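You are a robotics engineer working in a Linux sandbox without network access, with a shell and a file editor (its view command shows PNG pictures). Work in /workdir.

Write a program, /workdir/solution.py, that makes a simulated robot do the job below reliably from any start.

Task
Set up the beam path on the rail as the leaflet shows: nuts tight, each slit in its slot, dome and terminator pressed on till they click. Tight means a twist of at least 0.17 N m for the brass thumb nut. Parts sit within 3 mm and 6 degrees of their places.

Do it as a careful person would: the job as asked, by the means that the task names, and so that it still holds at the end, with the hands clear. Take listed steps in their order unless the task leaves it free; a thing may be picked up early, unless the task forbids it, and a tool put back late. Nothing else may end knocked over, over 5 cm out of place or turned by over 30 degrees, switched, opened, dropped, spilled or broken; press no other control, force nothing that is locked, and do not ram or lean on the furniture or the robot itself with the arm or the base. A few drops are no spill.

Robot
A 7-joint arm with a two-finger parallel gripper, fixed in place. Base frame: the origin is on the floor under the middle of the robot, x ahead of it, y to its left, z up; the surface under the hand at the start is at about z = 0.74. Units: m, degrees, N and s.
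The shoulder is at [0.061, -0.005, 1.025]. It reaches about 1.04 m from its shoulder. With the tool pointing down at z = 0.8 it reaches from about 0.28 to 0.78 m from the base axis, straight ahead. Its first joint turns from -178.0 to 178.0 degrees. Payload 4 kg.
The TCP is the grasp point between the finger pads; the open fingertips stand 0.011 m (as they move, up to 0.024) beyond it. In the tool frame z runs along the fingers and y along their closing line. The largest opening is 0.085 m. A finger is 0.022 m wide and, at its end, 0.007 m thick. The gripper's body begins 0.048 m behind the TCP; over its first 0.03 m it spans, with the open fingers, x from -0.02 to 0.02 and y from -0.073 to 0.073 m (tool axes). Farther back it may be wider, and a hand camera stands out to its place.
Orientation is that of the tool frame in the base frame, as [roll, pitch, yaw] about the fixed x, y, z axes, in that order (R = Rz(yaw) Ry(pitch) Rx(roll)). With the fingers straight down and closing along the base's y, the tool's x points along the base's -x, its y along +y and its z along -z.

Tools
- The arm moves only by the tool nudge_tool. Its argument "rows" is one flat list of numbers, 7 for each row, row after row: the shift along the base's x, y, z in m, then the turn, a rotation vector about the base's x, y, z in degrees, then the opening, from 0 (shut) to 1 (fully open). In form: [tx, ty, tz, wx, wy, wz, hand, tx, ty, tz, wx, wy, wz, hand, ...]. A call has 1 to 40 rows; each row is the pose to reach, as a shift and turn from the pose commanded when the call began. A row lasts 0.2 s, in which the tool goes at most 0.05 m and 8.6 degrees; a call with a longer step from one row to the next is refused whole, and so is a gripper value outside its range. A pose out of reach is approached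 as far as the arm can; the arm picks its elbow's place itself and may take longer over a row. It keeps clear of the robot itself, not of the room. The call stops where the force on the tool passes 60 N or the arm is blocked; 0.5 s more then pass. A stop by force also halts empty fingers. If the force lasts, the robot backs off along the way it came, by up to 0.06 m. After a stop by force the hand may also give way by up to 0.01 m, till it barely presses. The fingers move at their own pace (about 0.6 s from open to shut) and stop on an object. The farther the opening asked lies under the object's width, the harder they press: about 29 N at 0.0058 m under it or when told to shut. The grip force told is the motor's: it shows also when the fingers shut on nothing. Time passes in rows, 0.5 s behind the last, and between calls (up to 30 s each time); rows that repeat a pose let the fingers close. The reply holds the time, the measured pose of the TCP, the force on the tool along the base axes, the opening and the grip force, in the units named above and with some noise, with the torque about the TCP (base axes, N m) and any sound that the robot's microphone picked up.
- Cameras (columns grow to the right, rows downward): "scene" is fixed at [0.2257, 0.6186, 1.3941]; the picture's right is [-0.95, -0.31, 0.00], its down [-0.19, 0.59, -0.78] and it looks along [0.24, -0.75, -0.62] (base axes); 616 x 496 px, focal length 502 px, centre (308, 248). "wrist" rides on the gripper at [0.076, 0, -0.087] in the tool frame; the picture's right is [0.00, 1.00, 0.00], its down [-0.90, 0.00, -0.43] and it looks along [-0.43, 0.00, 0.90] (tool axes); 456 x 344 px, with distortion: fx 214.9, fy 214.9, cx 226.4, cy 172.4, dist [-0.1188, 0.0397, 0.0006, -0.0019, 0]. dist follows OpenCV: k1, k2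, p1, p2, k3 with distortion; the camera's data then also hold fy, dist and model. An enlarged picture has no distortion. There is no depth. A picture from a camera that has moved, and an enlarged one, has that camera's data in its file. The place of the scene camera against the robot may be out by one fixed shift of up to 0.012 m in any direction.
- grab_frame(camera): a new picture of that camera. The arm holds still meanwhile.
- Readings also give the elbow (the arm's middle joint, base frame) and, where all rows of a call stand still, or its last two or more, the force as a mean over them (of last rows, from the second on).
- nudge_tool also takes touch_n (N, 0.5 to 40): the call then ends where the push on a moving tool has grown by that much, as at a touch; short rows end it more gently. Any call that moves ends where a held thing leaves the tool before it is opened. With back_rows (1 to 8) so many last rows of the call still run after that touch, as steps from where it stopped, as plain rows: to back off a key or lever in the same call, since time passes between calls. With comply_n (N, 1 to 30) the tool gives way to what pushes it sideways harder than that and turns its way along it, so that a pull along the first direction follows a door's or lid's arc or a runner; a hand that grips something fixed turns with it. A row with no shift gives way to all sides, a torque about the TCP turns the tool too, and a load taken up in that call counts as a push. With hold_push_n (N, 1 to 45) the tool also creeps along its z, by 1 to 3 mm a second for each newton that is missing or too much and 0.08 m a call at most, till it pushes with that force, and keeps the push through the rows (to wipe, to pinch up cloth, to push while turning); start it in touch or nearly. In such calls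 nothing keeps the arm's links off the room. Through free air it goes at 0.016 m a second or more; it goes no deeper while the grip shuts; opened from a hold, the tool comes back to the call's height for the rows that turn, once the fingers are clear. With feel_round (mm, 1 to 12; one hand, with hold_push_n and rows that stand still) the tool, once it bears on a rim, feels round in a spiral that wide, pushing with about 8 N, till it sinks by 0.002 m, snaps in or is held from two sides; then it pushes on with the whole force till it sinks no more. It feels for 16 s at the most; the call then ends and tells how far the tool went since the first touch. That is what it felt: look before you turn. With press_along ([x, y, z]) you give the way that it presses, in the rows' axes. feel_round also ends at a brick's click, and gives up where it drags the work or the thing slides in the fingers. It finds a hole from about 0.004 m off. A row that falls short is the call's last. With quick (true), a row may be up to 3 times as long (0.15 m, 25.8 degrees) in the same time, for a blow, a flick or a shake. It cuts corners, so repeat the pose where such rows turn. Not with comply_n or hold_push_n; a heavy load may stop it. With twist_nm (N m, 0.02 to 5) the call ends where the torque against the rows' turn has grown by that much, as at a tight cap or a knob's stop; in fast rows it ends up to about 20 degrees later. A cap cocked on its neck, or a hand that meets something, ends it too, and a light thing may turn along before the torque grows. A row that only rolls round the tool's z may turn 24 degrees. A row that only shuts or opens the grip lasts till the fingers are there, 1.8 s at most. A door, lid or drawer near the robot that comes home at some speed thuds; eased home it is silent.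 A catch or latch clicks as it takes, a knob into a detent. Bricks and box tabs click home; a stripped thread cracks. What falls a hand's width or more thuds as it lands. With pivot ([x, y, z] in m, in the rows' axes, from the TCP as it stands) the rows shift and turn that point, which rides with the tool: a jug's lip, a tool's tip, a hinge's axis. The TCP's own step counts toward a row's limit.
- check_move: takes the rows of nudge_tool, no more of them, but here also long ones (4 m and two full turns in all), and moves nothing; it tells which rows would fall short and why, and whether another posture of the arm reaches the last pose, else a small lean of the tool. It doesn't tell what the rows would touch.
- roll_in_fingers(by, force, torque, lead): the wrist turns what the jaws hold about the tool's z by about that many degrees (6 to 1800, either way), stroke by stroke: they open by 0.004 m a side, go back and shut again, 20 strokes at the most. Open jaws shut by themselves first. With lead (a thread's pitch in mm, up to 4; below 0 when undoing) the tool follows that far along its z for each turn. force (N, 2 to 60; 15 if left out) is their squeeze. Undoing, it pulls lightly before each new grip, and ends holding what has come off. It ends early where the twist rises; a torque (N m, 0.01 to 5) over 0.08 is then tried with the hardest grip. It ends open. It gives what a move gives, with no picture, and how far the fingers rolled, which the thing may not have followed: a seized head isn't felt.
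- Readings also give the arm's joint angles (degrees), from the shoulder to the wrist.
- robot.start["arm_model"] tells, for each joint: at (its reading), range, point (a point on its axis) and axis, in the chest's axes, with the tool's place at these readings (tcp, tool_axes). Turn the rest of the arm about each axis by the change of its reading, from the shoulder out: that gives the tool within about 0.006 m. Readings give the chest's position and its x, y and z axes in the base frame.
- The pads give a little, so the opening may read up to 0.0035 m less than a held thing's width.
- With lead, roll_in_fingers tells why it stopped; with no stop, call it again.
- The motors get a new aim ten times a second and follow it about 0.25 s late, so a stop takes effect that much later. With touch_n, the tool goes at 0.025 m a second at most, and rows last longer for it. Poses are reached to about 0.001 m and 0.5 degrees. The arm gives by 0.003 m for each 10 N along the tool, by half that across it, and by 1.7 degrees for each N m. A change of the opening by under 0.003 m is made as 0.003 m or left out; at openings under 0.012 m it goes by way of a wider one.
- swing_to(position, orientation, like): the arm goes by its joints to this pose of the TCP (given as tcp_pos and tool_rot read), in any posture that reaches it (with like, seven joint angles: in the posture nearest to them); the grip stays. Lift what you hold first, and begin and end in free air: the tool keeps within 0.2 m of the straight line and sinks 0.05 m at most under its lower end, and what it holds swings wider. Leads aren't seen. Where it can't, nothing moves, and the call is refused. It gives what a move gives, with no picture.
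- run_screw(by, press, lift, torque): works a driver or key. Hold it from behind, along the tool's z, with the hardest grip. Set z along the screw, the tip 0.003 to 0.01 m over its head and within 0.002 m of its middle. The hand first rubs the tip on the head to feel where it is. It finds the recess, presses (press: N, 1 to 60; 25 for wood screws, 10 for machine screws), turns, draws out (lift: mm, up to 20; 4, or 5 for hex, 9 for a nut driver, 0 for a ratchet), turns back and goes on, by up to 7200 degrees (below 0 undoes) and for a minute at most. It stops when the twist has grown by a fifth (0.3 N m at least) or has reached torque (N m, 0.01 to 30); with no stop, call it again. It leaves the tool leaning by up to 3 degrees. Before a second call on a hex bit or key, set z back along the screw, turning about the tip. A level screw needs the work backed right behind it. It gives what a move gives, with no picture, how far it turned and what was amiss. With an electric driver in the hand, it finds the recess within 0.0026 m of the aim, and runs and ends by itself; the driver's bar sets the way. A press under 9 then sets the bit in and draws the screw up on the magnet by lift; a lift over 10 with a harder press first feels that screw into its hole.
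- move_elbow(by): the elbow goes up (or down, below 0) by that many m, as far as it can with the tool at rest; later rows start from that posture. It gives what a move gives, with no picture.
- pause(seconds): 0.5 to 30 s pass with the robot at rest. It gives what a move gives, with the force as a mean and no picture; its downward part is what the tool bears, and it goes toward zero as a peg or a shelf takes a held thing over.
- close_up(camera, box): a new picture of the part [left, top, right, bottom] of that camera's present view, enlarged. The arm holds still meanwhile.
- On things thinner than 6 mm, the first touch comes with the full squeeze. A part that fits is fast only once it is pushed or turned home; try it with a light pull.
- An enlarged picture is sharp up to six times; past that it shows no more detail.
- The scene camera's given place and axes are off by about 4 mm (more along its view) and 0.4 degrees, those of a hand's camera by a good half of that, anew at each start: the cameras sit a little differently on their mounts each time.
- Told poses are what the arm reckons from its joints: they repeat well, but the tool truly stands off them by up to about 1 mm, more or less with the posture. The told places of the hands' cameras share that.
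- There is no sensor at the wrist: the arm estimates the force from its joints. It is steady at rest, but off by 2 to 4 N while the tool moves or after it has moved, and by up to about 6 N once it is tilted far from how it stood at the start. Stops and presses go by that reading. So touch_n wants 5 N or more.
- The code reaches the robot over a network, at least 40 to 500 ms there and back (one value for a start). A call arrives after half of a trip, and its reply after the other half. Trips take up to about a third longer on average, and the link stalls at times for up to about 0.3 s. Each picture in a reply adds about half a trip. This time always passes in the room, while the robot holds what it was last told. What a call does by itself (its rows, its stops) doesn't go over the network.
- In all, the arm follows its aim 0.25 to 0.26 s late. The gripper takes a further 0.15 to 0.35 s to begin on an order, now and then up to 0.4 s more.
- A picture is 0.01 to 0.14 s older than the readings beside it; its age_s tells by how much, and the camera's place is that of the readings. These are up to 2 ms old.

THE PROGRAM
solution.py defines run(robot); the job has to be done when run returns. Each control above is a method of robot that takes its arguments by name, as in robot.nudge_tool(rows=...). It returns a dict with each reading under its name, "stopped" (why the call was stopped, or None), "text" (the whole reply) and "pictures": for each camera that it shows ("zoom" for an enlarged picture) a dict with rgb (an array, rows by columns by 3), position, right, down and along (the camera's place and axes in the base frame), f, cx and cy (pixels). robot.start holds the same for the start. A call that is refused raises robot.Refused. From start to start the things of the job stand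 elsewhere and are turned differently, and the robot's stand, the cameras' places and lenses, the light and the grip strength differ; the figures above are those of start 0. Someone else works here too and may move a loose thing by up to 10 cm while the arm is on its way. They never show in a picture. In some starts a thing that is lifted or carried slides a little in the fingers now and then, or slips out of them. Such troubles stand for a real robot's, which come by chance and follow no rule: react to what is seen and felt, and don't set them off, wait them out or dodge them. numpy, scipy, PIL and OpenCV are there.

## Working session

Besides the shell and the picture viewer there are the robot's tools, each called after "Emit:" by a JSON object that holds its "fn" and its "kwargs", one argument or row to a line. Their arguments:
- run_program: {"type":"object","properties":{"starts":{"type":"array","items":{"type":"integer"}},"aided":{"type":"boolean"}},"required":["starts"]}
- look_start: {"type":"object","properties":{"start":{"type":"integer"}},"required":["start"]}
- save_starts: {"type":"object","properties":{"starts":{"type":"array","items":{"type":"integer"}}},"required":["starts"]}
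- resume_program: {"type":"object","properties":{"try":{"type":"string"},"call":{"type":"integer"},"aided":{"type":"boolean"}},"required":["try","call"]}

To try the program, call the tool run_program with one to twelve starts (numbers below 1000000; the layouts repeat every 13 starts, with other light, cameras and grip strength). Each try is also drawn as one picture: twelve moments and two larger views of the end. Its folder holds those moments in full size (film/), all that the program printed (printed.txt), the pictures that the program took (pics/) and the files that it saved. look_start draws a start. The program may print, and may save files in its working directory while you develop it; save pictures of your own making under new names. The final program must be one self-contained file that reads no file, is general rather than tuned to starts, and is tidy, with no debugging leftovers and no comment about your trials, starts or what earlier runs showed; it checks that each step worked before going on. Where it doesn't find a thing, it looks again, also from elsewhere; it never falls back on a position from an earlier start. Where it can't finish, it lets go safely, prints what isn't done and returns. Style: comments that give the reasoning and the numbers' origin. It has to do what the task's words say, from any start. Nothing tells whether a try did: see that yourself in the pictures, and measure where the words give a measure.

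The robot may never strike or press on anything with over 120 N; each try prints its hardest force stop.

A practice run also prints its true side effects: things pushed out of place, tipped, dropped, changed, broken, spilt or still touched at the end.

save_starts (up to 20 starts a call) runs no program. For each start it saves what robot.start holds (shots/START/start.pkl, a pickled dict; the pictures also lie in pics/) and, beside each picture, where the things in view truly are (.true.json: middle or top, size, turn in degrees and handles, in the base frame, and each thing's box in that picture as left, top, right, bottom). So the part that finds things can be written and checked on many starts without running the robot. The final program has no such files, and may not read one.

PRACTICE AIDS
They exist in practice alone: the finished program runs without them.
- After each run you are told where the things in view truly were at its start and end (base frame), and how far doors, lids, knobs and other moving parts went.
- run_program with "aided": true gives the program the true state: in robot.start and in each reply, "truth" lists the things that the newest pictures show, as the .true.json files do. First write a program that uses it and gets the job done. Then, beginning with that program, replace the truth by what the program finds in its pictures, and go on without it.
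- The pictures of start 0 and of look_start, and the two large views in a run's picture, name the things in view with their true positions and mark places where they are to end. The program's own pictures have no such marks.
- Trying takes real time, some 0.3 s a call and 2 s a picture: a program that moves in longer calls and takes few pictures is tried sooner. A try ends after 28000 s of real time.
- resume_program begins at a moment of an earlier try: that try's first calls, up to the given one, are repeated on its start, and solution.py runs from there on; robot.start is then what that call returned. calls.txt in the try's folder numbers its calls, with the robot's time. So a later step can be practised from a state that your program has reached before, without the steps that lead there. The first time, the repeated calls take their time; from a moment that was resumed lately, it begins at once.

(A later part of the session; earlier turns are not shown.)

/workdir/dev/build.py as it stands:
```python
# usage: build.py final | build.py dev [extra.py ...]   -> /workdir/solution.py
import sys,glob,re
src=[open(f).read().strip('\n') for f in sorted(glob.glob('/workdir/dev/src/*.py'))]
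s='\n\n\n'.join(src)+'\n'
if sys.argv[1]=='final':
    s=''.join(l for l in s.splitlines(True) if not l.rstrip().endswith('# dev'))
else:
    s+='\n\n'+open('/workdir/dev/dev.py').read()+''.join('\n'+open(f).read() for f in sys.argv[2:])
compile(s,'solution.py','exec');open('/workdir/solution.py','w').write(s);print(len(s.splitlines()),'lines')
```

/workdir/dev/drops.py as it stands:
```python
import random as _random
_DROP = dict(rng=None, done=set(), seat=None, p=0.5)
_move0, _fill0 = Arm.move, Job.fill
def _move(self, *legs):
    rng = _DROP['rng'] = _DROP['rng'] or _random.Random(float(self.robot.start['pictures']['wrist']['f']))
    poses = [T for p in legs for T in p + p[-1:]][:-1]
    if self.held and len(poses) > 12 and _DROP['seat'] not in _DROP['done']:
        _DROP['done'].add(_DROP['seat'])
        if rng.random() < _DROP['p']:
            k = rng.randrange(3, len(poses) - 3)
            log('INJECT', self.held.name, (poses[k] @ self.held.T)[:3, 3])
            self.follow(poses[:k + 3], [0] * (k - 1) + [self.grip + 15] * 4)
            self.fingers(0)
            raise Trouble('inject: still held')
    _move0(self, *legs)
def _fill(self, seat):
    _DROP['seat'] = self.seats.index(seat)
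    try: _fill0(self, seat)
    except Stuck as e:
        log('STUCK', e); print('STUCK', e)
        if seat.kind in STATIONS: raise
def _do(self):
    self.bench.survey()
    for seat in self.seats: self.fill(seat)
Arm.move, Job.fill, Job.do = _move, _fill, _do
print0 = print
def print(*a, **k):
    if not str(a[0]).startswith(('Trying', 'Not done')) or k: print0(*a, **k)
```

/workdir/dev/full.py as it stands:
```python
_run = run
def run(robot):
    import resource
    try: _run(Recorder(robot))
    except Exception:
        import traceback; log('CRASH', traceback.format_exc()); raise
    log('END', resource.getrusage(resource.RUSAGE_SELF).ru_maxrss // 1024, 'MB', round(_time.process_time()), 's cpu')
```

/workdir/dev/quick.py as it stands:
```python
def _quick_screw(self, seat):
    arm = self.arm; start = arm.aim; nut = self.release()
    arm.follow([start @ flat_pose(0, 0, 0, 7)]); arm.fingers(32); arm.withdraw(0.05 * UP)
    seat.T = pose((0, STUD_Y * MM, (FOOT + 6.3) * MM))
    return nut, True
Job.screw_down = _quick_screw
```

```bash
cd /workdir && cat dev/src/f_world.py
```

```text
# ------------------------------------------------------------------ the wrist camera

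class Eyes:
    """Takes pictures with the wrist camera, and finds places to take them from."""

    def __init__(self, arm):
        self.arm, self.mount = arm, Mount(2.3 * MM, 0.25)
        self.lens = arm.robot.start["pictures"]["wrist"]
        self.in_tool = inverse(arm.tool) @ camera_pose(self.lens)
        self.size = np.array(self.lens["rgb"].shape[1::-1])
        self.station, self.shift = arm.tool, np.zeros(3)

    def _view(self, picture):
        if max(apart(self.station, self.arm.tool)) > 0.5 or apart(self.station, self.arm.tool)[0] > 0.002:
            self.station, self.shift = self.arm.tool, np.zeros(3)
        return View(picture, self.mount, [hand_at(self.arm.tool, self.arm.opening, True)], self.shift)

    def wide(self):
        return self._view(self.arm.call("grab_frame", camera="wrist")["pictures"]["wrist"])

    def close(self, point, width, across=0.0, down=0.0):
        """An enlarged picture that is some metres wide at a point, shifted by across and down (m) from it."""
        q = apply(inverse(self.arm.tool @ self.in_tool @ self.mount.error), point) + [across, down, 0]
        xy = q[:2] / max(q[2], 0.05)
        middle = xy / (1 + 0.11 * min(xy @ xy, 1)) * self.lens["f"] + [self.lens["cx"], self.lens["cy"]]    # barrel lens
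        half = self.size / 2 * np.clip(width / np.linalg.norm(q) * self.lens["f"] / self.size[0], 1 / 6, 0.95)
        middle = np.clip(middle, half, self.size - half)
        box = np.r_[middle - half, middle + half].round(1).tolist()
        return self._view(self.arm.call("close_up", camera="wrist", box=box)["pictures"]["zoom"])

    def stations(self, point, distance, count, room, blinds):
        """Tool poses from which the camera sees a point steeply, clear of the fingers, and from different sides."""
        aim = self.in_tool[:3, :3] @ unit(np.array([0, -0.2, 1]))
        leans = [np.zeros(3)] + [turn(UP, a) @ [np.radians(t), 0, 0] for t in (14, 28) for a in range(0, 360, 45)]
        R = np.array([leaning(lean, yaw) for lean in leans for yaw in range(0, 360, 20)])
        tools = np.array([pose(point - r @ (self.in_tool[:3, 3] + distance * aim), r) for r in R])
        rays = R @ aim
        cost = strain(tools) + ((angle_between(rays, -UP) - 28) / 8) ** 2 + (angle_between(R[:, :, 2], -UP) / 30) ** 2
        chosen, crowding = [], angle_between(R[:, :, 0], self.arm.tool[:3, 0]) / 120
        while len(chosen) < count and np.isfinite(cost.min()):
            k = np.argmin(cost + crowding)
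            cost[k] = np.inf
            if (room.gap(hand_at(tools[k], WIDE_OPEN), 0.03) >= 0.03
                    and not hidden_by(blinds, point[None] + 0.015 * UP, apply(tools[k], self.in_tool[:3, 3]))[0]):
                crowding = crowding * bool(chosen) + (np.maximum(48 - angle_between(rays, rays[k]), 0) / 10) ** 2
                chosen.append(tools[k])
        return sorted(chosen, key=lambda tool: abs(wrist_roll(posture(tool)[0]) - self.arm.joints[6]))


def table_colour(views):
    """The colour of the commonest pale, even surface at the bench's height within the arm's reach."""
    ground = np.array([turn(UP, a) @ [r, 0, TABLE] for r in np.arange(0.35, 0.8, 0.02) for a in range(0, 360, 2)])
    colours = []
    for view in views:
        pixels = view.project(ground)
        pixels = pixels[view.inside(pixels, 30) & ~hidden_by(view.hand, ground, view.eye)]
        change = np.hypot(*(np.abs(sample(g, pixels)).mean(1) for g in view.gradient))
        colours.append(sample(cv2.blur(view.rgb, (3, 3)), pixels)[change < 2.5])
    colours = np.vstack(colours).astype(float)
    colour = np.median(colours[colours.sum(1) > 0.72 * np.percentile(colours.sum(1), 95)], 0)     # the floor is about half as bright
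    for _ in range(3):
        colour = np.median(colours[np.abs(colours / colour - 1).max(1) < 0.12], 0)
    return colour


# ------------------------------------------------------------------ what lies where

# In the order in which they are looked for: what is found first can't be mistaken for what follows.
LARGE = {"teal": 1, "silver": 1, "detector": 1, "stage": 1, "screen": 1}
SMALL = {"red": 1, "blue": 1, "green": 1, "purple": 1, "orange": 2, "powder": 1, "dome": 1, "yellow": 1, "nut": 4,
         "terminator": 1, "white": 1}
# Likeness: a right pose scores over 0.43 from close by; a right part in a wrong pose, 0.2 to 0.4.
SURE, LIKELY, POSSIBLE = 0.43, 0.36, 0.22
# The likeness that tells these from chance fits when seen from high up. The parts on the dark mat hide half of its colour.
LANDMARKS = {"rail": 0.46, "tray": 0.38, "mat": 0.22, "leaflet": 0.42}


class Bench:
    """What is known of the things on the bench, and the ways to look at them."""

    def __init__(self, arm):
        self.arm, self.eyes = arm, Eyes(arm)
        self.rail = self.tray = self.mat = self.bare_table = None
        self.furniture, self.loose, self.mounted, self.last_seen = [], [], [], {}
        self.failed_grasps, self.phantoms = [], []      # tool poses; parts that were seen but not felt
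        self.rail_support = 0.42                        # a right fit shows 0.5 to 0.95 of the rail's edges
        self.unsought = set()                           # the kinds that may have gone astray since the last search

    def things(self, *but):
        return [t for t in [self.rail, self.tray, self.mat] + self.mounted + self.loose if t not in but]

    def room(self, *but):
        return Room(self.things(*but) + self.furniture)

    def in_the_open(self, points):
        """Which points lie in no furniture, give or take its margin. The leaflet's drawings look much like the parts."""
        return np.min([np.ones(len(points))] + [thing.distance(points) for thing in self.furniture], 0) > -0.014

    def missing(self, kind):
        held = [self.arm.held] if self.arm.held else []
        return {**LARGE, **SMALL}[kind] - sum(t.name == kind for t in self.loose + self.mounted + held)

    def forget(self, thing):
        self.last_seen[thing.name] = thing
        self.unsought.add(thing.name)
        for group in (self.loose, self.mounted):
            if thing in group:
                group.remove(thing)

    def last_poses(self, kind):
        return [self.last_seen[kind].T] if kind in self.last_seen else []

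    def overview(self):
        """Sweep the camera high over the bench and find the large things; if one is missed, sweep back between the first stops."""
        arm, views = self.arm, []
        arm.start_afresh()
        for widest, share in ((90, 1), (105, 0.7)):
            for azimuth in np.arange(widest, -widest - 1, -30) * math.copysign(1, arm.tool[1, 3]):
                arm.line(lookout(azimuth), 0.04)
                arm.raise_elbow()
                views.append(self.eyes.wide())
            self.eyes.mount.table_colour = table_colour(views)
            maps, found = Maps(views, (-0.6, -1.05), (1.1, 1.05), 6 * MM), []
            table = ndimage.median_filter(maps.get("table", 0), 3) > 55
            # The bench top is its bare patches with the gaps between them closed; the floor beside it is as dark as the rail.
            maps.allowed = ndimage.distance_transform_edt(ndimage.distance_transform_edt(~table) * maps.step < 0.16) * maps.step > 0.16
            for kind in LANDMARKS:
                found.append(find_upright(kind, maps, views, [TABLE + RAIL_HEIGHT * MM * (kind == "rail")], found)[0])
            log("overview", [(t.name, round(t.likeness, 2), t.T[:2, 3], round(heading(t.T[:3, 0]))) for t in found])  # dev
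            if all(t.likeness > share * LANDMARKS[t.name] for t in found):
                self.rail, self.tray, self.mat, leaflet = found
                self.furniture = [Thing("easel", SHAPES["easel"], leaflet.T)]
                self.furniture += [Thing(kind, SHAPES[kind], self.tray.T) for kind in ("cart", "basket")]
                self.bare_table = np.dstack([maps.ground, ndimage.distance_transform_edt(table) * maps.step])[::3, ::3].reshape(-1, 4)
                return views
        raise Trouble("the rail, the two trays and the leaflet were not all found")

    def survey(self):
        """Find everything, and how the camera truly sits on the hand."""
        views = self.overview()
        places = sorted([(self.tray.centre, 0.22), (self.mat.centre, 0.17)], key=lambda p: np.linalg.norm(p[0] - self.arm.tool[:3, 3]))
        scans = [self.scan(*place) for place in places]
        views += scans[0] + scans[1]
        # Known to lie flat on the bench, these three fix the camera's height as well.
        for reaches in ((5, 4, 3, 2), (1.4, 1, 0.7, 0.5)):
            fit([Tether(t, (8, 8, 0.05), (0.03, 0.03, 2)) for t in self.things()], views, reaches, mounts=[self.eyes.mount])
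        log("mount", mm(self.eyes.mount.error[:3, 3]), np.degrees(to_twist(self.eyes.mount.error)[3:]))  # dev
        for (centre, half), scan in sorted(zip(places, scans), key=lambda pair: pair[0][1]):
            self.take_stock(scan, centre, half + 0.05, SMALL if half > 0.2 else LARGE)
        self.settle_doubts([t for t in self.loose if t.name in SMALL], POSSIBLE)

    def scan(self, centre, half, points=()):
        """Enlarged pictures of a square of the bench, or only of some points in it, from three sides."""
        def tiles(size):                    # 35 mm of overlap: every part shows whole, or nearly, in one
            count = math.ceil((2 * half - 0.035) / (size - 0.035))
            return (np.arange(count) - (count - 1) / 2) * min(size - 0.035, 2 * half / count)

        width, views, room = min(0.24, 3 * half), [], self.room()
        for tool in self.eyes.stations(centre, 0.36 if half > 0.08 else 0.26, 3, room, self.furniture + [self.rail]):
            try:
                self.arm.travel(tool, room, WIDE_OPEN)
            except Trouble:
                log("no way to a station")  # dev
                continue
            views += ([self.eyes.close(point, 0.2) for point in points]
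                      or [self.eyes.close(centre, width, across, down) for across in tiles(width) for down in tiles(0.754 * width)])
        if len(by_station(views)) < 2:
            raise Trouble("a place on the bench can't be seen from two sides")
        return views

    def confirm(self, thing, views, give=(1.5, 1.5, 0.4)):
        """Refit a thing that should still rest where it was, and tell whether it does."""
        trial, others = thing.at(thing.T), neighbours_of(thing, self.things())
        refit(Tether(trial, give if len(views) == 1 else 1.5, (1.5, 1.5, 3)), views, others)
        score = likeness(trial, views, others)
        log("confirm", thing.name, "was", thing.likeness, "now", score, "moved", mm(trial.centre - thing.centre), apart(trial.T, thing.T)[1])  # dev
        snap("confirm %s %.2f" % (thing.name, score), views[0], [trial], others)  # dev
        if score > 0.75 * min(thing.likeness, SURE):
            thing.T = trial.T
            return True
        return False

    def take_stock(self, views, centre, half, kinds):
        """Check the parts known to lie in a scanned square, and look in it for the missing ones."""
        def shown(thing):
            return [v for v in closest_views(views, thing.centre, thing.shape.radius) if v.shows(thing.centre, 0.01)]

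        def unclaimed(thing, rivals):
            return all(self.in_the_open(apply(thing.T, thing.shape.feelers))) and all(
                np.linalg.norm(thing.centre - t.centre) > (0.011 if t.name == thing.name else 0.005) for t in self.loose + self.mounted + rivals)

        @functools.cache
        def by_outline(kind):
            return [find_by_outline(kind, maps, views, self.things())]

        def candidates(kind):
            if kind in LARGE:
                return by_outline(kind)
            found, sure, spare = [], [], 5 if kind in ("white", "terminator") else 2        # their colours are common ones
            for spot in itertools.islice(votes.peaks(MARK.get(kind, kind), self.things() + self.furniture[:1]), 14):
                if len(sure) == self.missing(kind) or len(found) - len(sure) > spare:
                    break
                if all(t.distance(spot[None])[0] > 0.006 for t in sure + self.things() if t.name == kind):
                    thing = best_pose(kind, spot, views, self.things() + sure, self.last_poses(kind))
                    found += [thing] * unclaimed(thing, sure)
                    sure = [t for t in found if t.likeness > SURE + 0.05]
            return found

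        def accept(found, least):
            log("  candidates", [(t.name, round(t.likeness, 2)) for t in found]) if found else None  # dev
            for thing in sorted(found, key=lambda t: -t.likeness):
                thing.likeness = likeness(thing, closest_views(views, thing.centre, 0.03), self.things())
                if self.missing(thing.name) and thing.likeness > least and unclaimed(thing, self.phantoms * (thing.likeness < SURE)):
                    self.loose.append(thing)
                    new.append(thing)

        for thing in list(self.loose):
            if len(shown(thing)) >= 2 and not self.confirm(thing, shown(thing)):
                self.forget(thing)
        low, high = np.r_[centre[:2] - half, TABLE + 0.003], np.r_[centre[:2] + half, TABLE + 0.11]
        maps, votes, new = Maps(views, low, high, 2.5 * MM), Votes(views, low, high), []
        maps.allowed = self.in_the_open(maps.ground.reshape(-1, 3)).reshape(maps.allowed.shape)
        # What is sure comes first. It then masks its own colours and excuses what it hides, and the rest compete.
        for kind in filter(self.missing, kinds):
            accept(candidates(kind), SURE + 0.05)
        for kind in filter(self.missing, kinds):        # its colour may be turned away, or lost against what it lies on
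            accept(by_outline(kind), SURE + 0.05)
        accept([thing for kind in filter(self.missing, kinds) for thing in candidates(kind)], POSSIBLE)
        for thing in new:
            near, others = closest_views(views, thing.centre, 0.03) or views, neighbours_of(thing, self.things())
            fit([Tether(thing, 1, 3)], near, (0.7, 0.45), others)
            thing.likeness, corners = likeness(thing, near, others), apply(thing.T, thing.shape.corners)
            if sum(any(np.mean(v.inside(v.project(corners), 0) & v.clear[v.cells(v.project(corners))]) > 0.7 for v in group)
                   for group in by_station(views)) < 2:
                thing.likeness = min(thing.likeness, SURE - 0.05)       # what only one side shows may fit by chance
            log("found", thing.name, thing.likeness, thing.centre, "tilt", round(angle_between(thing.T[:3, 2], UP)))  # dev
            snap("found %s %.2f" % (thing.name, thing.likeness), near[0], [thing], self.things())  # dev
        return new

    def inspect(self, thing, anew=True):
        """Look at a part from close by, and work out its pose anew: at once, or if it is not as thought."""
        centre = thing.centre
        views = self.scan(centre, thing.shape.radius + 0.012)
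        if anew:
            self.forget(thing)
        return self.take_stock(views, centre, thing.shape.radius + 0.03, [thing.name])

    def reconsider(self, thing, least):
        """Inspect a part, and drop it as a chance fit if it then stays under a likeness or can't be seen from close by.
        Gives what was dropped."""
        last_seen, poor = dict(self.last_seen), [thing]
        with contextlib.suppress(Trouble):
            poor = [t for t in self.inspect(thing) if t.likeness < least]
        self.loose = [t for t in self.loose if t not in poor]
        self.last_seen.update(last_seen)
        return poor

    def settle_doubts(self, finds, least):
        for thing in finds:
            if thing in self.loose and thing.likeness < SURE:
                self.reconsider(thing, least)

    def hunt(self, kind, most=None):
        """Look for a missing part in at most so many places: round where it was last seen, then ever farther off,
        and last of all there once more, content with a poorer likeness. Tells whether it was found."""
        start = self.last_seen.get(kind, self.mat if kind in LARGE else self.tray).centre
        spots = self.bare_table[(self.bare_table[:, 3] > 0.02) & (np.hypot(*self.bare_table[:, :2].T) < 0.85), :3]
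        spots, places = np.vstack([start, self.rail.centre, self.tray.centre, self.mat.centre, spots]), []
        while len(spots):
            places.append((spots[np.linalg.norm(spots - start, axis=1).argmin()], 0.15, LIKELY))
            spots = spots[np.linalg.norm((spots - places[-1][0])[:, :2], axis=1) > 0.18]
        places.insert(3, (start, 0.07, LIKELY))
        wanted = self.missing(kind)
        for centre, half, least in (places + [(start, 0.15, POSSIBLE)])[:most]:
            log("hunt", kind, centre)  # dev
            centre = np.r_[centre[:2], TABLE + 0.03]
            with contextlib.suppress(Trouble):
                self.settle_doubts(self.take_stock(self.scan(centre, half), centre, half + 0.04, {**LARGE, **SMALL}), least)
            if self.missing(kind) < wanted:
                return True
        return False

    def catch_up(self):
        """Look nearby for whatever has gone astray, even if it isn't needed yet: it may lie in the way."""
        for kind in filter(self.missing, sorted(self.unsought)):
            self.hunt(kind, 4)
        self.unsought.clear()

    def on_rail(self, thing):
        return bool(np.all(np.abs(self.rail.local(thing.centre) - self.rail.shape.centre)[:2] < (self.rail.shape.high - self.rail.shape.centre)[:2]))

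    def free_spots(self, near):
        """Bare places on the bench, well within reach and far from other things: the best first."""
        spots = self.bare_table[(self.bare_table[:, 3] > 0.045) & (np.abs(np.hypot(*self.bare_table[:, :2].T) - 0.53) < 0.17), :3]
        clear = np.min([t.distance(spots + 0.01 * UP) for t in self.room().things], 0)
        cost = np.maximum(0.1 - clear, 0) / 0.01 + np.linalg.norm(spots - near, axis=1) / 0.1 + np.abs(np.hypot(*spots[:, :2].T) - 0.53) / 0.05
        while len(spots):
            spot = spots[cost.argmin()]
            yield spot
            far = np.linalg.norm(spots - spot, axis=1) > 0.1
            spots, cost = spots[far], cost[far]

    def assembly(self):
        """The rail and all that is mounted on it, as one thing."""
        return Thing("rail", Shape.joined([(t.shape, inverse(self.rail.T) @ t.T) for t in [self.rail] + self.mounted]), self.rail.T)

    def refit_rail(self, views, others=(), give=1.2):
        """Fit the assembly, and tell whether it was within some times the give (mm) of where it should be."""
        whole, others = self.assembly(), self.things(self.rail, *self.mounted) + list(others)
        # It lies flat on the bench; the room in height and tilt is for the arm's told pose, which errs with the posture.
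        whole.T = flat_pose(*whole.T[:2, 3], TABLE + RAIL_HEIGHT * MM, heading(whole.T[:3, 0]))
        refit(Tether(whole, (give, give, 0.5), (0.12, 0.12, give / 3)), views, others, 900, give)
        # Its long sides would fit just as well after a shift along them.
        support = min(edge_support(whole, views, others, 0.5 * MM, way)[0] for way in (None, whole.T[:3, 0]))
        log("rail support", support, "moved", mm(whole.centre - apply(self.rail.T, whole.shape.centre)), apart(whole.T, self.rail.T)[1])  # dev
        if support > self.rail_support:
            self.move_rail(whole.T)
        return support > self.rail_support

    def find_rail(self):
        """Find the rail again after it was shifted."""
        centre, whole = self.rail.centre, self.assembly()
        views = self.scan(centre, 0.24)
        maps = Maps(views, centre[:2] - 0.2, centre[:2] + 0.2, 4 * MM)
        found = find_upright("rail", maps, views, [self.rail.T[2, 3]], self.loose, model=whole.shape)[0]
        log("find rail", found.likeness, mm(found.centre - whole.centre))  # dev
        if found.likeness > POSSIBLE:
            self.move_rail(found.T)
        self.refit_rail(views)
        if np.linalg.norm(self.rail.centre - centre) < 3 * MM:      # a false alarm: this camera shows fewer edges
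            self.rail_support *= 0.75

    def move_rail(self, T):
        change = T @ inverse(self.rail.T)
        for thing in [self.rail] + self.mounted:
            thing.T = change @ thing.T
```

```bash
cd /workdir && cat dev/src/e_arm.py dev/src/g_plan.py | cut -c1-260
```

```text
# ------------------------------------------------------------------ the arm

# Lengths from robot.start["arm_model"]; the joints' ranges are j4 <= 145, |j6| <= 117, |j7| <= 175.
SHOULDER, UPPER_ARM, FOREARM, WRIST_TO_TCP = np.array([0.06, 0.0, 1.025]), 0.4208, 0.3143, 0.3095
DOWN = np.diag([-1.0, 1.0, -1.0])
WIDE_OPEN = 85.0


class Trouble(Exception):
    """A step went wrong in a way that a fresh look and another try may mend."""


class Stuck(Exception):
    """The job can't be carried on."""


class Refusal(Trouble):
    """The robot turned a call down, and nothing moved."""


class Slipped(Trouble):
    def __init__(self, load):
        super().__init__(f"the {load.name} part slipped out of the fingers")
        self.load = load


def posture(tool):
    """Joint angles for tool poses with the elbow straight over the line from shoulder to wrist, and that line."""
    x, z = tool[..., :3, 0], tool[..., :3, 2]
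    wrist = tool[..., :3, 3] - WRIST_TO_TCP * z - SHOULDER
    span = np.linalg.norm(wrist, axis=-1)

    def corner(a, b, opposite):
        return np.arccos(np.clip((a * a + b * b - opposite * opposite) / (2 * a * b), -1, 1))

    def dot(a, b):
        return np.sum(a * b, -1)

    j2 = np.arccos(wrist[..., 2] / span) - corner(UPPER_ARM, span, FOREARM)
    j4 = np.pi - corner(UPPER_ARM, FOREARM, span)
    out = unit(wrist * [1, 1, 0])
    side = np.cross(UP, out)
    forearm = out * np.sin(j2 + j4)[..., None] + UP * np.cos(j2 + j4)[..., None]
    under = dot(z, np.cross(side, forearm))
    bend = np.where(1.2 * under < -np.abs(dot(z, side)), -1.0, 1.0)         # bent backwards only within 50 degrees of straight up
    x_at_zero = np.cross(z, unit(np.cross(forearm, z))) * bend[..., None]
    joints = [np.arctan2(out[..., 1], out[..., 0]), j2, 0 * j2, j4, np.arctan2(-bend * dot(z, side), bend * under),
              bend * np.arccos(np.clip(dot(forearm, z), -1, 1)), np.arctan2(dot(np.cross(x, x_at_zero), z), dot(x, x_at_zero))]
    return np.degrees(np.stack(joints, -1)), wrist


def wrist_roll(joints):
    """The last joint's angle; where the wrist is nearly straight, joint 5 turns about the same axis."""
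    return wrapped(joints[..., 6] + joints[..., 4] * np.clip((40 - np.abs(joints[..., 5])) / 20, 0, 1))


def strain(tool, most_roll=150):
    """A cost for tool poses: 0 where the arm is at ease, rising near its limits, infinite past them."""
    joints, wrist = posture(tool)
    span, out, bend = np.linalg.norm(wrist, axis=-1), np.hypot(wrist[..., 0], wrist[..., 1]), joints[..., 5]
    cost = np.clip((28 - bend) / 20, 0, 1.25) ** 2         # with the wrist straight, small moves swing the whole arm
    for value, easy, limit in ((span, 0.69, 0.727), (span, 0.31, 0.262), (out, 0.23, 0.16), (np.abs(bend), 100, 114),
                               (np.abs(wrist_roll(joints)), 90, most_roll)):
        excess = np.maximum((value - easy) / (limit - easy), 0)
        cost = cost + np.where(excess > 1, np.inf, 2 * excess ** 2)
    return cost


def keeps_posture(poses):
    """Whether the arm can pass through some poses as posture() reckons. The last joint must not wrap round, and a wrist
    that gets nearly straight has to bend again in about the same plane, or the arm flips it over."""
    joints = posture(poses)[0]
    bend = np.minimum(np.abs(joints[:, 5]) / 20, 1)
    swivel = (joints[:, 4] * bend)[np.r_[True, bend[1:-1] == 1, True]]
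    return np.abs(np.diff(swivel)).max() < 55 and np.abs(np.diff(wrist_roll(joints))).max() < 150


def leaning(lean, yaw):
    """The tool's axes: pointing down, turned by yaw (degrees), then leaned by a rotation vector (radians)."""
    return Rotation.from_rotvec(lean).as_matrix() @ turn(UP, yaw) @ DOWN


def lookout(azimuth):
    """A tool pose high over the bench. Leaning out by 36 degrees, the picture runs from the robot's foot to the leaflet's top."""
    place = apply(flat_pose(*SHOULDER[:2], 0, np.clip(azimuth, -60, 60)), (0.44, 0, 1.22))
    return pose(place, turn(UP, azimuth) @ leaning((0, -np.radians(36), 0), 180))


def leg(start, goal, step, degrees, long_way=False, eased=True):
    """Tool poses along a straight line, at most a step (m) and some degrees apart. Lean and yaw change
    evenly, so that the hand never tips farther than at the ends; long_way takes the yaw the other way round."""
    leans = [rotation_between(-UP, T[:3, 2]) for T in (start, goal)]
    yaws = [heading((lean.T @ T[:3, :3] @ DOWN)[:, 0]) for lean, T in zip(leans, (start, goal))]
    leans = Rotation.from_matrix(leans).as_rotvec()
    spin = wrapped(yaws[1] - yaws[0])
    spin -= math.copysign(360, spin) * long_way
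    way, tip = goal[:3, 3] - start[:3, 3], leans[1] - leans[0]
    count = max(np.linalg.norm(way) / step, (abs(spin) + np.degrees(np.linalg.norm(tip))) / degrees)
    s = np.linspace(0, 1, math.ceil(count * (1.5 if eased else 1) + 1e-6) + 1)[1:]
    return [pose(start[:3, 3] + k * way, leaning(leans[0] + k * tip, yaws[0] + k * spin))
            for k in (s * s * (3 - 2 * s) if eased else s)]


class Arm:
    """The robot's controls, in terms of tool poses and openings in mm."""

    def __init__(self, robot):
        self.robot, self.asked = robot, WIDE_OPEN
        self.held, self.grip = None, 0.0            # the thing in the fingers, posed in the tool frame, and its width
        self.heard = ""                             # the sounds since this was last cleared
        self.headroom = 0.085                       # things may have been moved unseen, and the tallest is 78 mm
        self._read(robot.start)
        self.aim = self.tool                        # the pose last asked for, from which rows count

    def _read(self, reply):
        self.tool = pose(reply["tcp_pos"], Rotation.from_euler("xyz", reply["tool_rot"], degrees=True).as_matrix())
        self.opening, self.joints = reply["grip_width"] / MM, np.array(reply["joint angles"])
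        self.elbow, self.force, self.stopped = np.array(reply["elbow"]), np.array(reply["force"]), reply.get("stopped")
        self.heard += str(reply.get("heard", ""))
        self.text = reply.get("text", "")  # dev

    def call(self, name, **arguments):
        try:
            reply = getattr(self.robot, name)(**arguments)
        except self.robot.Refused as refusal:
            raise Refusal(f"{name} was refused: {refusal}") from None
        if "tcp_pos" in reply:
            self._read(reply)
        if self.held and self.opening < self.grip - 4:
            load, self.held, self.aim = self.load, None, self.tool
            raise Slipped(load)
        return reply

    @property
    def hand(self):
        return hand_at(self.tool, self.opening)

    @property
    def load(self):
        """What the fingers hold, posed in the base frame."""
        return self.held.at(self.tool @ self.held.T)

    def follow(self, poses, openings=None, **options):
        """A row for each pose. Tells whether a stop ended the move early."""
        steps = list(zip(poses, openings or itertools.repeat(self.asked)))
        while steps:
            rows, start = [], self.aim
            while steps and len(rows) < 40 and not (rows and np.linalg.norm(rows[-1][3:6]) > 155):
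                end, self.asked = steps.pop(0)
                rows.append(np.r_[(end - start)[:3, 3], Rotation.from_matrix(end[:3, :3] @ start[:3, :3].T).as_rotvec(degrees=True),
                                  self.asked / WIDE_OPEN])
            self.call("nudge_tool", rows=np.round(rows, 5).ravel().tolist(), **options)
            if self.stopped or "hold_push_n" in options:
                self.aim = self.tool
                return bool(self.stopped)
            # Each move misses its aim anew by some 0.35 mm, so only a large or a lasting miss is worth heeding,
            # and only while no load bends the arm.
            share = 0 if np.abs(self.force).max() > 7 else 0.2 if apart(end, self.tool)[0] < 2 * MM else 1
            self.aim = end @ from_twist(share * to_twist(inverse(end) @ self.tool))
        return False

    def move(self, *legs):
        """Go through free air along lists of poses, with a halt at each corner that the lag would cut."""
        poses = [T for poses in legs for T in poses + poses[-1:]]
        if self.follow(poses[:-1]):
            self.headroom = min(self.headroom + 0.04, 0.2)
            raise Trouble(f"the arm was stopped on its way: {self.stopped}")
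        distance, degrees = apart(self.tool, poses[-1])
        if distance > 0.008 or degrees > 3:
            raise Trouble("the arm fell short of its aim")

    def line(self, goal, step=0.025):
        self.move(leg(self.aim, goal, step, 6))

    def withdraw(self, way):
        """Leave a contact. Under load the arm stands off its aim, so this move makes no claim to arrive."""
        self.follow(leg(self.aim, shifted(self.aim, way), 0.015, 6))

    def feel(self, goal, newtons=8, step=1.5 * MM):
        """Creep towards a pose; tells whether a touch came first. The stop acts 0.25 s late and the arm
        gives 0.3 to 0.6 mm a newton, so rows of 1.5 mm add up to 6 N to the touch."""
        return self.follow(leg(self.aim, goal, step, 2, eased=False), touch_n=newtons)

    def feel_round(self):
        """From a touch on a rim, spiral till the held part finds its hole."""
        self.follow([self.aim] * 3, hold_push_n=10, feel_round=4, press_along=[0, 0, -1])

    def fingers(self, opening):
        self.asked = float(np.clip(opening, 0, WIDE_OPEN))
        self.follow([self.aim])

    def start_afresh(self):
        """Rise clear of everything, and swing into the posture that posture() reckons with, at any lookout that the arm finds a way to."""
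        self.withdraw(0.1 * UP)
        self.withdraw(0.48 * unit(self.tool[:3, 3] * [1, 1, 0]) + 1.15 * UP - self.tool[:3, 3])
        for goal in sorted(map(lookout, range(-60, 61, 15)), key=lambda goal: apart(goal, self.tool)[0]):
            with contextlib.suppress(Refusal):
                self.call("swing_to", position=goal[:3, 3].tolist(), like=posture(goal)[0].tolist(),
                          orientation=Rotation.from_matrix(goal[:3, :3]).as_euler("xyz", degrees=True).tolist())
                self.aim = self.tool
                if not self.stopped:
                    return
        raise Trouble("the arm found no way to its working posture")

    @property
    def flipped(self):
        """Whether the wrist is bent the other way round than posture() reckons; its joints' limits then lie elsewhere."""
        return abs(self.joints[4]) > (65 if self.joints[5] < -15 else 135)

    def raise_elbow(self):
        """Rows let the elbow wander aside, while strain() reckons with it on top."""
        sag = SHOULDER[2] + UPPER_ARM * math.cos(math.radians(posture(self.tool)[0][1])) - self.elbow[2]
        if sag > 0.015:
            self.call("move_elbow", by=sag + 0.02)
            log("  elbow", sag, self.joints)  # dev

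    def travel(self, goal, room, opening=None):
        """Go up, across and down to a pose; by way of a fresh start if there is no other, or if the wrist flips over."""
        def go():
            routes = (route(self.aim, goal, max(self.opening, 0 if self.held else opening), self.held, room, self.headroom, margin)
                      for margin in (0.015, 0.007, 0.003))
            legs = [leg(start, end, 0.03 if self.held else 0.04, 7.5, long_way) for start, end, long_way in next(filter(None, routes), ())]
            if opening != self.asked and len(legs) > 1:     # the fingers change only once they are clear
                self.move(legs.pop(0))
            if legs:
                self.asked = opening
                self.move(*legs)
            return bool(legs)

        opening = self.asked if opening is None else opening
        if self.flipped or not go() or self.flipped:
            log("AFRESH", self.joints)  # dev
            self.start_afresh()
            if not go():
                raise Trouble("no free way leads to the next pose")
        self.raise_elbow()


def route(start, goal, opening, held, room, headroom, margin):
    """Legs (start, end, long_way) of a short free way between two tool poses, or None.

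    The way is sought over stops above both ends, and stops drawn in to where the arm is at ease. Legs count as
    free till the best way uses them, so that only a few have to be checked.
    """

    def bodies(tool):
        return [hand_at(tool, opening)] + ([held.at(tool @ held.T)] if held else [])

    def gap(tool):
        return min(room.gap(body, margin) for body in bodies(tool))

    def lowest(tool):
        return min(apply(body.T, body.shape.corners)[:, 2].min() for body in bodies(tool))

    @functools.cache
    def free(a, b):
        """Which way round the hand can turn on a leg, or None. Only straight up from an end may it pass closer than the margin."""
        least = min(gap(stops[a]), gap(stops[b]), margin + 1.5 * MM) - 1.5 * MM if across[a, b] < 0.004 and spin[a, b] < 2 else margin
        for long_way in (False, True):
            poses = np.array([stops[a]] + leg(stops[a], stops[b], 0.02, 10, long_way, eased=False))
            reached = np.isfinite(strain(poses, 168))
            if reached[reached.argmax() * (a == 0):].all() and keeps_posture(poses) and all(gap(T) >= least for T in poses[1:]):
                return long_way
        return None

    stops, floor = [], TABLE + headroom * (np.linalg.norm((goal - start)[:2, 3]) > 0.06)
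    for end in (start, goal):
        stops += [shifted(end, rise * UP) for rise in (0.02, 0.04, 0.06, 0.09, 0.12, 0.16, 0.21, 0.27, max(floor - lowest(end), 0.01))]
        stops += [shifted(end, rise * UP - inward * unit(end[:3, 3] * [1, 1, 0])) for rise in (0.07, 0.13) for inward in (0.05, -0.05)]
    for place in (start[:3, 3], goal[:3, 3], (start + goal)[:3, 3] / 2):
        out = unit(place * [1, 1, 0])
        stops += [pose(out * radius + (floor + rise) * UP, leaning((0, 0, 0), heading(out) + 180 + yaw))
                  for radius in (0.42, 0.6) for rise in (0.07, 0.15, 0.25) for yaw in (-60, 60)]
    stops = np.array([start, goal] + [T for T in stops if np.isfinite(strain(T, 168)) and gap(T) >= margin])
    way = stops[:, None, :3, 3] - stops[:, :3, 3]
    across, low = np.hypot(way[..., 0], way[..., 1]), np.maximum(floor - np.array([lowest(T) for T in stops]), 0)
    spin = np.degrees(np.arccos(np.clip((np.einsum("aij,bij->ab", stops[:, :3, :3], stops[:, :3, :3]) - 1) / 2, -1, 1)))
    # In seconds; going across under the headroom costs far more than rising to it.
    cost = 0.8 + np.maximum(np.linalg.norm(way, axis=-1) / 0.13, spin / 25) + 3000 * across * np.maximum(low, low[:, None])
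    for _ in range(150):
        total, before = dijkstra(cost, indices=0, return_predecessors=True)
        if np.isinf(total[1]):
            break
        path = [1]
        while path[0]:
            path.insert(0, before[path[0]])
        blocked = next((pair for pair in zip(path, path[1:]) if free(*pair) is None), None)
        if blocked is None:
            return [(stops[a], stops[b], free(a, b)) for a, b in zip(path, path[1:])]
        cost[blocked] = np.inf
    return None


class Room:
    """The table and the things on it, for clearance checks."""

    def __init__(self, things):
        self.things = list(things)
        self.points = [apply(thing.T, thing.shape.probes) for thing in self.things]
        self.centres = np.array([thing.centre for thing in self.things]).reshape(-1, 3)
        self.radii = np.array([thing.shape.radius for thing in self.things])

    def gap(self, body, most):
        """The least distance (m) between a body and the room, if that is under most."""
        probes = apply(body.T, body.shape.probes)
        low, high = probes.min(0), probes.max(0)
        most = min(most, low[2] - TABLE)
        away = np.linalg.norm(self.centres - np.clip(self.centres, low, high), axis=1) - self.radii
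        near = np.flatnonzero(away < max(most, 0))
        if len(near):
            most = body.shape.gap(body.local(np.vstack([self.points[k] for k in near])), most)
        for k in near[self.radii[near] > 0.04]:     # a corner can get between the samples of a wide face
            most = self.things[k].shape.gap(self.things[k].local(probes), most)
        return most

# ------------------------------------------------------------------ planning grasps

def pinches(kind):
    """Where the pads can hold a part: the axis they close along, from where to where, a cost for a poor place,
    and the flat faces there as (from, to) along each of the two other axes, all in mm.
    The poor places only serve to get a part out of a corner."""
    if kind in WINDOWS:
        plate, cap = (8, 8) if kind == "orange" else (2, 4.5)
        return [(1, -15, 15, 0, [(1 - cap, cap - 1, 33, 45), (0.5 - plate, plate - 0.5, 1, 32)]),
                (0, -cap, cap, 0, [(-14, 14, 1 if kind == "orange" else 33, 45)]), (2, 0, 46, 2, [(-plate, plate, -14, 14)])]
    holder = [(1, -22, 22, 0, [(-14, 14, 20, 48)]), (1, -22, 22, 2, [(-46, 46, 20, 48)])]
    return {"silver": holder, "teal": holder,
            "stage": [(0, -23.7, 23.7, 0, [(-2, 2, 19.5, 29)]), (0, -8.8, 8.8, 4, [(40, 56, 10, 27)])],
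            "detector": [(1, -23, 23, 0, [(-14, 14, 30, 59)]), (0, -20.5, 25.8, 2, [(-14, 14, 30, 57)])],
            "screen": [(0, -5, 5, 0, [(-4, 4, 26, 49)]), (2, 0, 50, 3, [(-4, 4, -4, 4)]), (0, -1.4, 1.4, 4, [(-55, -20, 34, 48)]),
                       (0, -1.4, 1.4, 4, [(-61, -50, 34, 48)]), (0, -5, 5, 4, [(-4, 4, 1, 14)])],
            "nut": [(1, -12.4, 12.4, 0, [(-1, 1, 5.5, 15)]), (2, 0, 15, 2, [(-6, 6, -6, 6)])],
            "powder": [(1, -17.5, 17.5, 0, [(-1.5, 1.5, 0.5, 13.5)])],       # never by its face, which holds the powder
            "dome": [(1, -12.4, 12.4, 0, [(-1, 1, 0.5, 15.5)]), (2, 0, 24.4, 3, [(-3, 3, -3, 3)])],
            "terminator": [(1, -7.6, 7.6, 0, [(-1, 1, 7.5, 24)]), (2, 0, 25.8, 2, [(-3, 3, -3, 3)]),
                           (1, -3.9, 3.9, 3, [(-1, 1, 0.5, 6.5)])]}[kind]


@functools.cache
def grasps(kind):
    """Tool poses in a part's frame that hold it, with their widths (mm) and a cost for a poor hold."""
    tools, widths, costs, shape = [], [], [], SHAPES[kind]
    for axis, low, high, poor, faces in pinches(kind):
        closing, (first, second), width = np.eye(3)[axis], np.delete(np.eye(3), axis, 0), round(high - low, 1)
        face = np.array([u * first + v * second for u0, u1, v0, v1 in faces
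                         for u in np.linspace(u0, u1, round(u1 - u0) + 1) for v in np.linspace(v0, v1, round(v1 - v0) + 1)])
        hand, body = hand_shape(round(width) + 6), np.vstack([shape.points, shape.skin])
        for lean in [0] if shape.round and axis == 2 else range(-165, 181, 15):
            z = turn(closing, lean) @ -second
            x, along = np.cross(closing, z), face @ z
            for depth, aside in itertools.product((3, 4.5, 6, 7.5, 9, 11, 14, 18), (0, -4, 4, -7, 7, -10, 10, -13, 13)):
                tip = along.min() + depth
                middle = (face[along <= (tip if lean else np.inf)] @ x).mean() + aside
                held = face[(along <= tip) & (np.abs(face @ x - middle) <= 10.5)]
                # What keeps the part from swinging between the pads is how far the held patch spreads.
                spread = np.sqrt(held.var(0).sum()) if len(held) > 6 else 0
                tool = pose(((tip - fingertip(width)) * z + middle * x + (low + high) / 2 * closing) * MM, np.c_[x, closing, z])
                if spread > 1.5 and tip < along.max() + 9 and hand.gap(apply(inverse(tool), body), MM) >= MM:
                    for side in (0, 180) if len(symmetries(kind)) == 1 or axis == 2 else (0,):
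                        tools.append(tool @ flat_pose(0, 0, 0, side))
                        widths.append(width)
                        # The camera sees little of a part that is pinched across a thin side.
                        costs.append(poor + 6 / spread + 4 / max(tip - (held @ z).min(), 1) + (aside / 8) ** 2 * 0.5 + min(abs(lean) / 45, 2) * 0.5 + (width < 12))
    return np.array(tools), np.array(widths), np.array(costs)


def awkwardness(tools, widths):
    """A cost for tool poses (grasps by copies) from the arm's strain and the hand's lean; infinite into the table,
    where the arm could not draw back along the fingers and straight up, and where the wrist would be close to flipping over."""
    lean = angle_between(tools[..., :3, 2], -UP)
    cost = np.where(lean < 66, (lean / 40) ** 2, np.inf)
    for width in np.unique(widths):
        rows, columns = np.nonzero(np.isfinite(cost) & (widths == width)[:, None])
        some = tools[rows, columns]
        lowest = (some[:, 2, :3] @ hand_shape(round(width)).corners.T).min(1, initial=np.inf) + some[:, 2, 3]
        ways_out = np.stack([some, backed(some, 0.06), shifted(some, 0.06 * UP)])
        joints = posture(ways_out)[0]
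        steady = np.isfinite(strain(ways_out, 165)) & (np.abs(joints[..., 4]) < np.where(joints[..., 5] > 5, 90, 30))
        cost[rows, columns] += np.where(steady.all(0) & (lowest > TABLE + 0.6 * MM), strain(some), np.inf)
    return cost


class Surroundings:
    """Clearance costs: fingers may all but graze what is heavy, and keep farther from what is loose."""

    def __init__(self, bench, part, least=1.0, least_firm=0.6):
        self.firm = Room(t for t in bench.room(part).things if t not in bench.loose)
        self.loose = Room(t for t in bench.loose if t is not part)
        self.least, self.least_firm, self.failed = least, least_firm, bench.failed_grasps

    def sifted(self, tools, widths, costs):
        """The costs of tool poses (grasps by copies), made infinite where the fingertips alone have no room."""
        for width in np.unique(widths):
            rows, columns = np.nonzero(np.isfinite(costs) & (widths == width)[:, None])
            tips = [(x, side * (width / 2 + y), fingertip(width + 6)) for x in (-11, -4, 4, 11) for y in (3, 10) for side in (1, -1)]
            points = apply_each(tools[rows, columns], np.multiply(tips, MM)).reshape(-1, 3)
            for room, least in ((self.firm, self.least_firm), (self.loose, self.least)) if len(rows) else ():
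                for thing in itertools.compress(room.things, np.linalg.norm(room.centres - points.mean(0), axis=1) < room.radii + 0.08):
                    blocked = (thing.shape.gaps(thing.local(points), MM) < min(least, 0.6) * MM).reshape(len(rows), -1).any(1)
                    costs[rows[blocked], columns[blocked]] = np.inf
        return costs

    def cost(self, hands):
        firm, loose = 2.0, 4.0
        for hand in hands:
            firm = min(firm, self.firm.gap(hand, firm * MM) / MM)
            loose = min(loose, self.loose.gap(hand, loose * MM) / MM) if firm > self.least_firm else loose
            if firm <= self.least_firm or loose < self.least:
                return np.inf
        return 0.3 * (2 - firm) ** 2 + 0.15 * (4 - loose) ** 2

    def taking(self, tool, width):
        """The cost of coming in along the fingers to a grasp, and the opening to do it with."""
        shut = self.cost([hand_at(tool, width)])
        for spare, cost in ((12, 0), (6, 0.7)) if np.isfinite(shut) else ():
            cost += self.cost(hand_at(backed(tool, back), width + spare) for back in (0, 0.012, 0.03, 0.055))
            if np.isfinite(cost):
                again = sum(np.linalg.norm((T - tool)[:3, 3]) < 0.012 and abs(T[:3, 1] @ tool[:3, 1]) > 0.9 for T in self.failed)
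                return max(cost, shut) + 2 * again ** 2, width + spare
        return np.inf, None

    def putting(self, tool, width, shorts):
        """The cost of coming down to a pose and leaving it open, with the opening and how far short (m) to stop.
        Clearance counts more than in taking, as the part will lie in the fingers up to a millimetre off the plan."""
        for short, (spare, cost) in itertools.product(shorts, ((10, 0), (6, 0.3))):
            cost += 3 * self.cost(hand_at(shifted(tool, (short + rise) * MM * UP), width + wider)
                                  for rise, wider in ((0, 0), (0, spare), (15, spare), (40, spare)))
            if np.isfinite(cost):
                return cost + 0.2 * short, (width + spare, short * MM)
        return np.inf, None


TOPPLES = 20                                # the cost of setting a part down where it can't stay, or can't be taken on
Taking = collections.namedtuple("Taking", "cost grasp skew width opening")      # grasp: the tool in the part's frame
Putting = collections.namedtuple("Putting", "goal opening short")


def cheapest(check, poses, rough, limit=np.inf):
    """(cost, index, details) of the best pose under a limit. The rough costs are lower bounds, so the
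    slow check is only needed till no pose that is left can do better."""
    found = None
    for k in np.argsort(rough):
        if rough[k] >= limit:
            break
        cost, details = check(poses[k])
        if rough[k] + cost < limit:
            limit, found = rough[k] + cost, (rough[k] + cost, k, details)
    return found


def plan_putting(held, width, goals, around, shorts, goal_costs=0.0):
    """The cheapest of the goals for a part as it is held, or None. The part may be let go some mm
    short of its goal (shorts) where it then slides home by itself."""
    tools = goals @ inverse(held.T)
    put = cheapest(lambda tool: around.putting(tool, width, shorts), tools, awkwardness(tools[None], np.array([width]))[0] + goal_costs)
    return put and Putting(goals[put[1]], *put[2])


def plan_taking(thing, goals, around, shorts, goal_costs=0.0, straight=False, skew=0):
    """The cheapest grasp that is free both where the part lies and at one of the goals, or None.
    The hand may come in skewed by some degrees; the closing pads then turn the part square."""
    (tools, widths, costs), skew = grasps(thing.name), flat_pose(0, 0, 0, skew)
    if straight:
        kept = (tools[:, 2, 2] < -0.999) & (np.abs(tools[:, :2, 3]).max(1) < 0.1 * MM)
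        tools, widths, costs = tools[kept], widths[kept], costs[kept]
    copies = symmetries(thing.name)
    picks = (thing.T @ copies)[None] @ (tools @ skew)[:, None]
    pick_costs = around.sifted(picks, widths, awkwardness(picks, widths))
    kept = np.isfinite(pick_costs).any(1)
    tools, widths, costs, picks, pick_costs = (column[kept] for column in (tools, widths, costs, picks, pick_costs))
    places = goals[None] @ tools[:, None]
    place_costs = awkwardness(places, widths) + goal_costs
    best, limit, bounds = None, np.inf, costs + pick_costs.min(1) + place_costs.min(1)
    for g in np.argsort(bounds):
        if bounds[g] >= limit:
            break
        take = cheapest(lambda tool: around.taking(tool, widths[g]), picks[g], pick_costs[g], limit - costs[g] - place_costs[g].min())
        put = take and cheapest(lambda tool: around.putting(tool, widths[g], shorts), places[g], place_costs[g], limit - costs[g] - take[0])
        if put:
            best = Taking(costs[g] + put[0] + take[0], copies[take[1]] @ tools[g] @ skew, skew, widths[g], take[2])
            limit = best.cost - 0.15        # a gain smaller than this isn't worth the search
    return best


def level_roll(thing):
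    """Turn a round part's frame about its axis till its y lies level, as the pads best close that way."""
    z = thing.T[:3, 2]
    if thing.shape.round and abs(z[2]) < 0.99:
        y = unit(np.cross(UP, z))
        thing.T = pose(thing.T[:3, 3], np.c_[np.cross(y, z), y, z])


def lying_on(thing, others):
    """The loose things that a straight lift of this one would carry along or throw over."""
    def overlap(other, rise):
        return -other.shape.gaps(other.local(apply(thing.T, thing.shape.probes) + rise * MM * UP), 0).min()

    return [o for o in others if o is not thing and np.linalg.norm(o.centre - thing.centre) < o.shape.radius + thing.shape.radius
            and o.centre[2] > thing.centre[2] and max(overlap(o, rise) for rise in (3, 6, 10, 15, 20)) > overlap(o, 0) + 1.8 * MM]


def parked(thing, spot):
    """A part in each of the ways that it can rest on a spot, with a cost where it may topple; and last, just as it lies."""
    R = thing.T[:3, :3]
    as_it_lies = pose(-np.r_[(R @ thing.shape.centre)[:2], (thing.shape.corners @ R[2]).min()], R)
    for rest, tipping in rests(thing.name) + [(as_it_lies, 0)]:
        for yaw in range(0, 360, 360 if thing.shape.round and abs(rest[2, 2]) > 0.99 else 30):
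            part = thing.at(flat_pose(*spot, yaw) @ rest)
            level_roll(part)
            yield part, TOPPLES if not tipping else 6 * (tipping < 5 and not thing.shape.round)      # a slit on its 4 mm edge
```

```bash
cd /workdir && python3 dev/build.py dev dev/quick.py dev/drops.py dev/full.py && cat dev/dev.py && cat dev/sumlog.py
```

```text
2657 lines
# development hooks: logging, overlays, snapshots (never part of the final program)
import pickle as _pickle, time as _time, os as _os
np.set_printoptions(precision=3, suppress=True, linewidth=200)
_LOG = dict(calls=0, t0=_time.time(), clock=0.0, n=0, dir='.')
def log(*a):
    with open(_LOG['dir'] + '/log.txt', 'a') as f:
        print('[%d %.0fs]' % (_LOG['calls'], _time.time() - _LOG['t0']), *[('%.3g' % x if isinstance(x, float) else x) for x in a], file=f)
def mm(x): return np.round(np.asarray(x) / MM, 1)
def overlay(v, things, others=(), sc=1, label=''):
    im = cv2.resize(v.rgb[..., ::-1], None, fx=sc, fy=sc, interpolation=cv2.INTER_CUBIC)
    for t in things:
        for tr in traces_of(t, [v], list(others) + list(things), 1500):
            tr.measure(max(0.35 * MM, 0.7 * v.pixel_size(t.centre)))
            for q, f in zip(tr.pixels, tr.found): cv2.circle(im, tuple(np.round(((q + 0.5) * sc - 0.5) * 16).astype(int)), 12, (0, 255, 0) if f > 0.4 else (0, 0, 255), -1, cv2.LINE_AA, 4)
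    cv2.putText(im, label, (3, 12), 0, 0.45, (0, 255, 255), 1); return im
def snap(label, v, things, others=()):
    _LOG['n'] += 1
    cv2.imwrite(_LOG['dir'] + '/o%03d_%02d_%s.jpg' % (_LOG['calls'], _LOG['n'] % 100, label.split()[0]), overlay(v, things, others, label='%d %s' % (_LOG['calls'], label)), [1, 88])
def sheet(ims, cols, out='/workdir/pics/m.png'):
    h = max(i.shape[0] for i in ims); w = max(i.shape[1] for i in ims); M = np.zeros((-(-len(ims) // cols) * h, cols * w, 3), np.uint8)
    for k, i in enumerate(ims): M[k // cols * h:k // cols * h + i.shape[0], k % cols * w:k % cols * w + i.shape[1]] = i
    cv2.imwrite(out, M)
class Recorder:
    def __init__(s, robot):
        s.robot, s.start, s.Refused = robot, robot.start, robot.Refused
        s.f = open('calls.pkl', 'ab'); _pickle.dump(('start', {}, robot.start), s.f); s.f.flush()
    def __getattr__(s, name):
        def call(**a):
            try: r = getattr(s.robot, name)(**a)
            except s.Refused as e:
                log('REFUSED', name, e); _pickle.dump((name, a, str(e)), s.f); s.f.flush(); raise
            _LOG['calls'] += 1; _pickle.dump((name, a, r), s.f); s.f.flush()
            with open('calls.log', 'a') as f:
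                print(_LOG['calls'], name, {k: (len(v) // 7 if k == 'rows' else np.round(v, 3).tolist() if not isinstance(v, str) else v) for k, v in a.items()}, '|', r.get('text', '').replace('\n', ' ; ') if name not in ('close_up', 'grab_frame') else '', file=f)
            return r
        return call
def save_state(job, tag):
    b = job.bench; ts = lambda L: [(t.name, t.T, t.likeness) for t in L]
    _pickle.dump(dict(fixed=ts([b.rail, b.tray, b.mat]), furniture=ts(b.furniture), loose=ts(b.loose), mounted=ts(b.mounted), last=ts(b.last_seen.values()), bare=b.bare_table,
                      fast=[s.fast for s in job.seats], seats=[b.mounted.index(s.part) if s.part in b.mounted else None for s in job.seats], mount=(job.eyes.mount.error, job.eyes.mount.table_colour), lens=job.eyes.lens, in_tool=job.eyes.in_tool, asked=job.arm.asked, calls=_LOG['calls']),
                 open(_LOG['dir'] + '/state%03d.pkl' % _LOG['calls'], 'wb'))
    log('STATE', tag)
def load_state(robot, path):
    d = _pickle.load(open(path, 'rb'))
    def ts(L):
        out = [Thing(n, SHAPES[n], T) for n, T, _ in L]
        for t, x in zip(out, L): t.likeness = x[2]
        return out
    start = robot.start
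    if 'tcp_pos' not in start:
        f = open(_os.path.dirname(path) + '/calls.pkl', 'rb'); R = []
        try:
            while True: R.append(_pickle.load(f)[2])
        except EOFError: pass
        R = [r for r in R if not isinstance(r, str)]; first = int(open(_os.path.dirname(path) + '/first.txt').read()) if _os.path.exists(_os.path.dirname(path) + '/first.txt') else 0
        start = [r for r in R[:d['calls'] - first + 1] if 'tcp_pos' in r][-1]
    open(_LOG['dir'] + '/first.txt', 'w').write(str(d['calls']))
    robot.start = {**start, 'pictures': {'wrist': d['lens']}}
    job = Job(robot); b = job.bench
    b.rail, b.tray, b.mat = ts(d['fixed']); b.furniture, b.loose, b.mounted, b.last_seen, b.bare_table = ts(d['furniture']), ts(d['loose']), ts(d['mounted']), {t.name: t for t in ts(d['last'])} if isinstance(d['last'], list) else {}, d['bare']
    for s, k in zip(job.seats, d['seats']): s.part = None if k is None else b.mounted[k]
    for s, k in zip(job.seats, d.get('fast', [])): s.fast = k
    job.eyes.mount.error, job.eyes.mount.table_colour = d['mount']; job.eyes.in_tool = d['in_tool']; job.arm.asked = d['asked']; _LOG['calls'] = d['calls']
    return job
def keep(tag, view, tool, held, load, others, opening):
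    with open(_LOG['dir'] + '/keep.pkl', 'ab') as f:
        _pickle.dump(dict(tag=tag, call=_LOG['calls'], name=held.name, tool=tool, start=held.T, fitted=inverse(tool) @ load.T, base=held.likeness, opening=opening, others=[(o.name, o.T) for o in others],
                          picture=dict(rgb=view.rgb, f=view.f, cx=view.c[0] + 0.5, cy=view.c[1] + 0.5, position=view.told[:3, 3], right=view.told[:3, 0], down=view.told[:3, 1], along=view.told[:3, 2]),
                          mount=(view.mount.error, view.mount.table_colour)), f)
# usage: sumlog.py run-prefix...  : the eventful lines of each log
import sys,glob,re
for pre in sys.argv[1:]:
    for d in sorted(glob.glob(f'/workdir/runs/{pre}*')):
        L=open(d+'/log.txt').read().splitlines(); print('==',d.split('/')[-1],L[-1][:60])
        for l in L:
            m=re.search(r'found (\w+) ([\d.]+)',l)
            if re.search(r'TROUBLE|AFRESH|INJECT|STUCK|CRASH|Error|REFUSED|hunt|parked|felt round|REVIEW|on top|find rail|no way|roll ',l) or (m and float(m.group(2))<0.43): print(l[:170])
        try: print('   printed:',[x for x in open(d+'/printed.txt').read().splitlines() if not x.startswith('Trying')][-6:])
        except Exception: pass
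```

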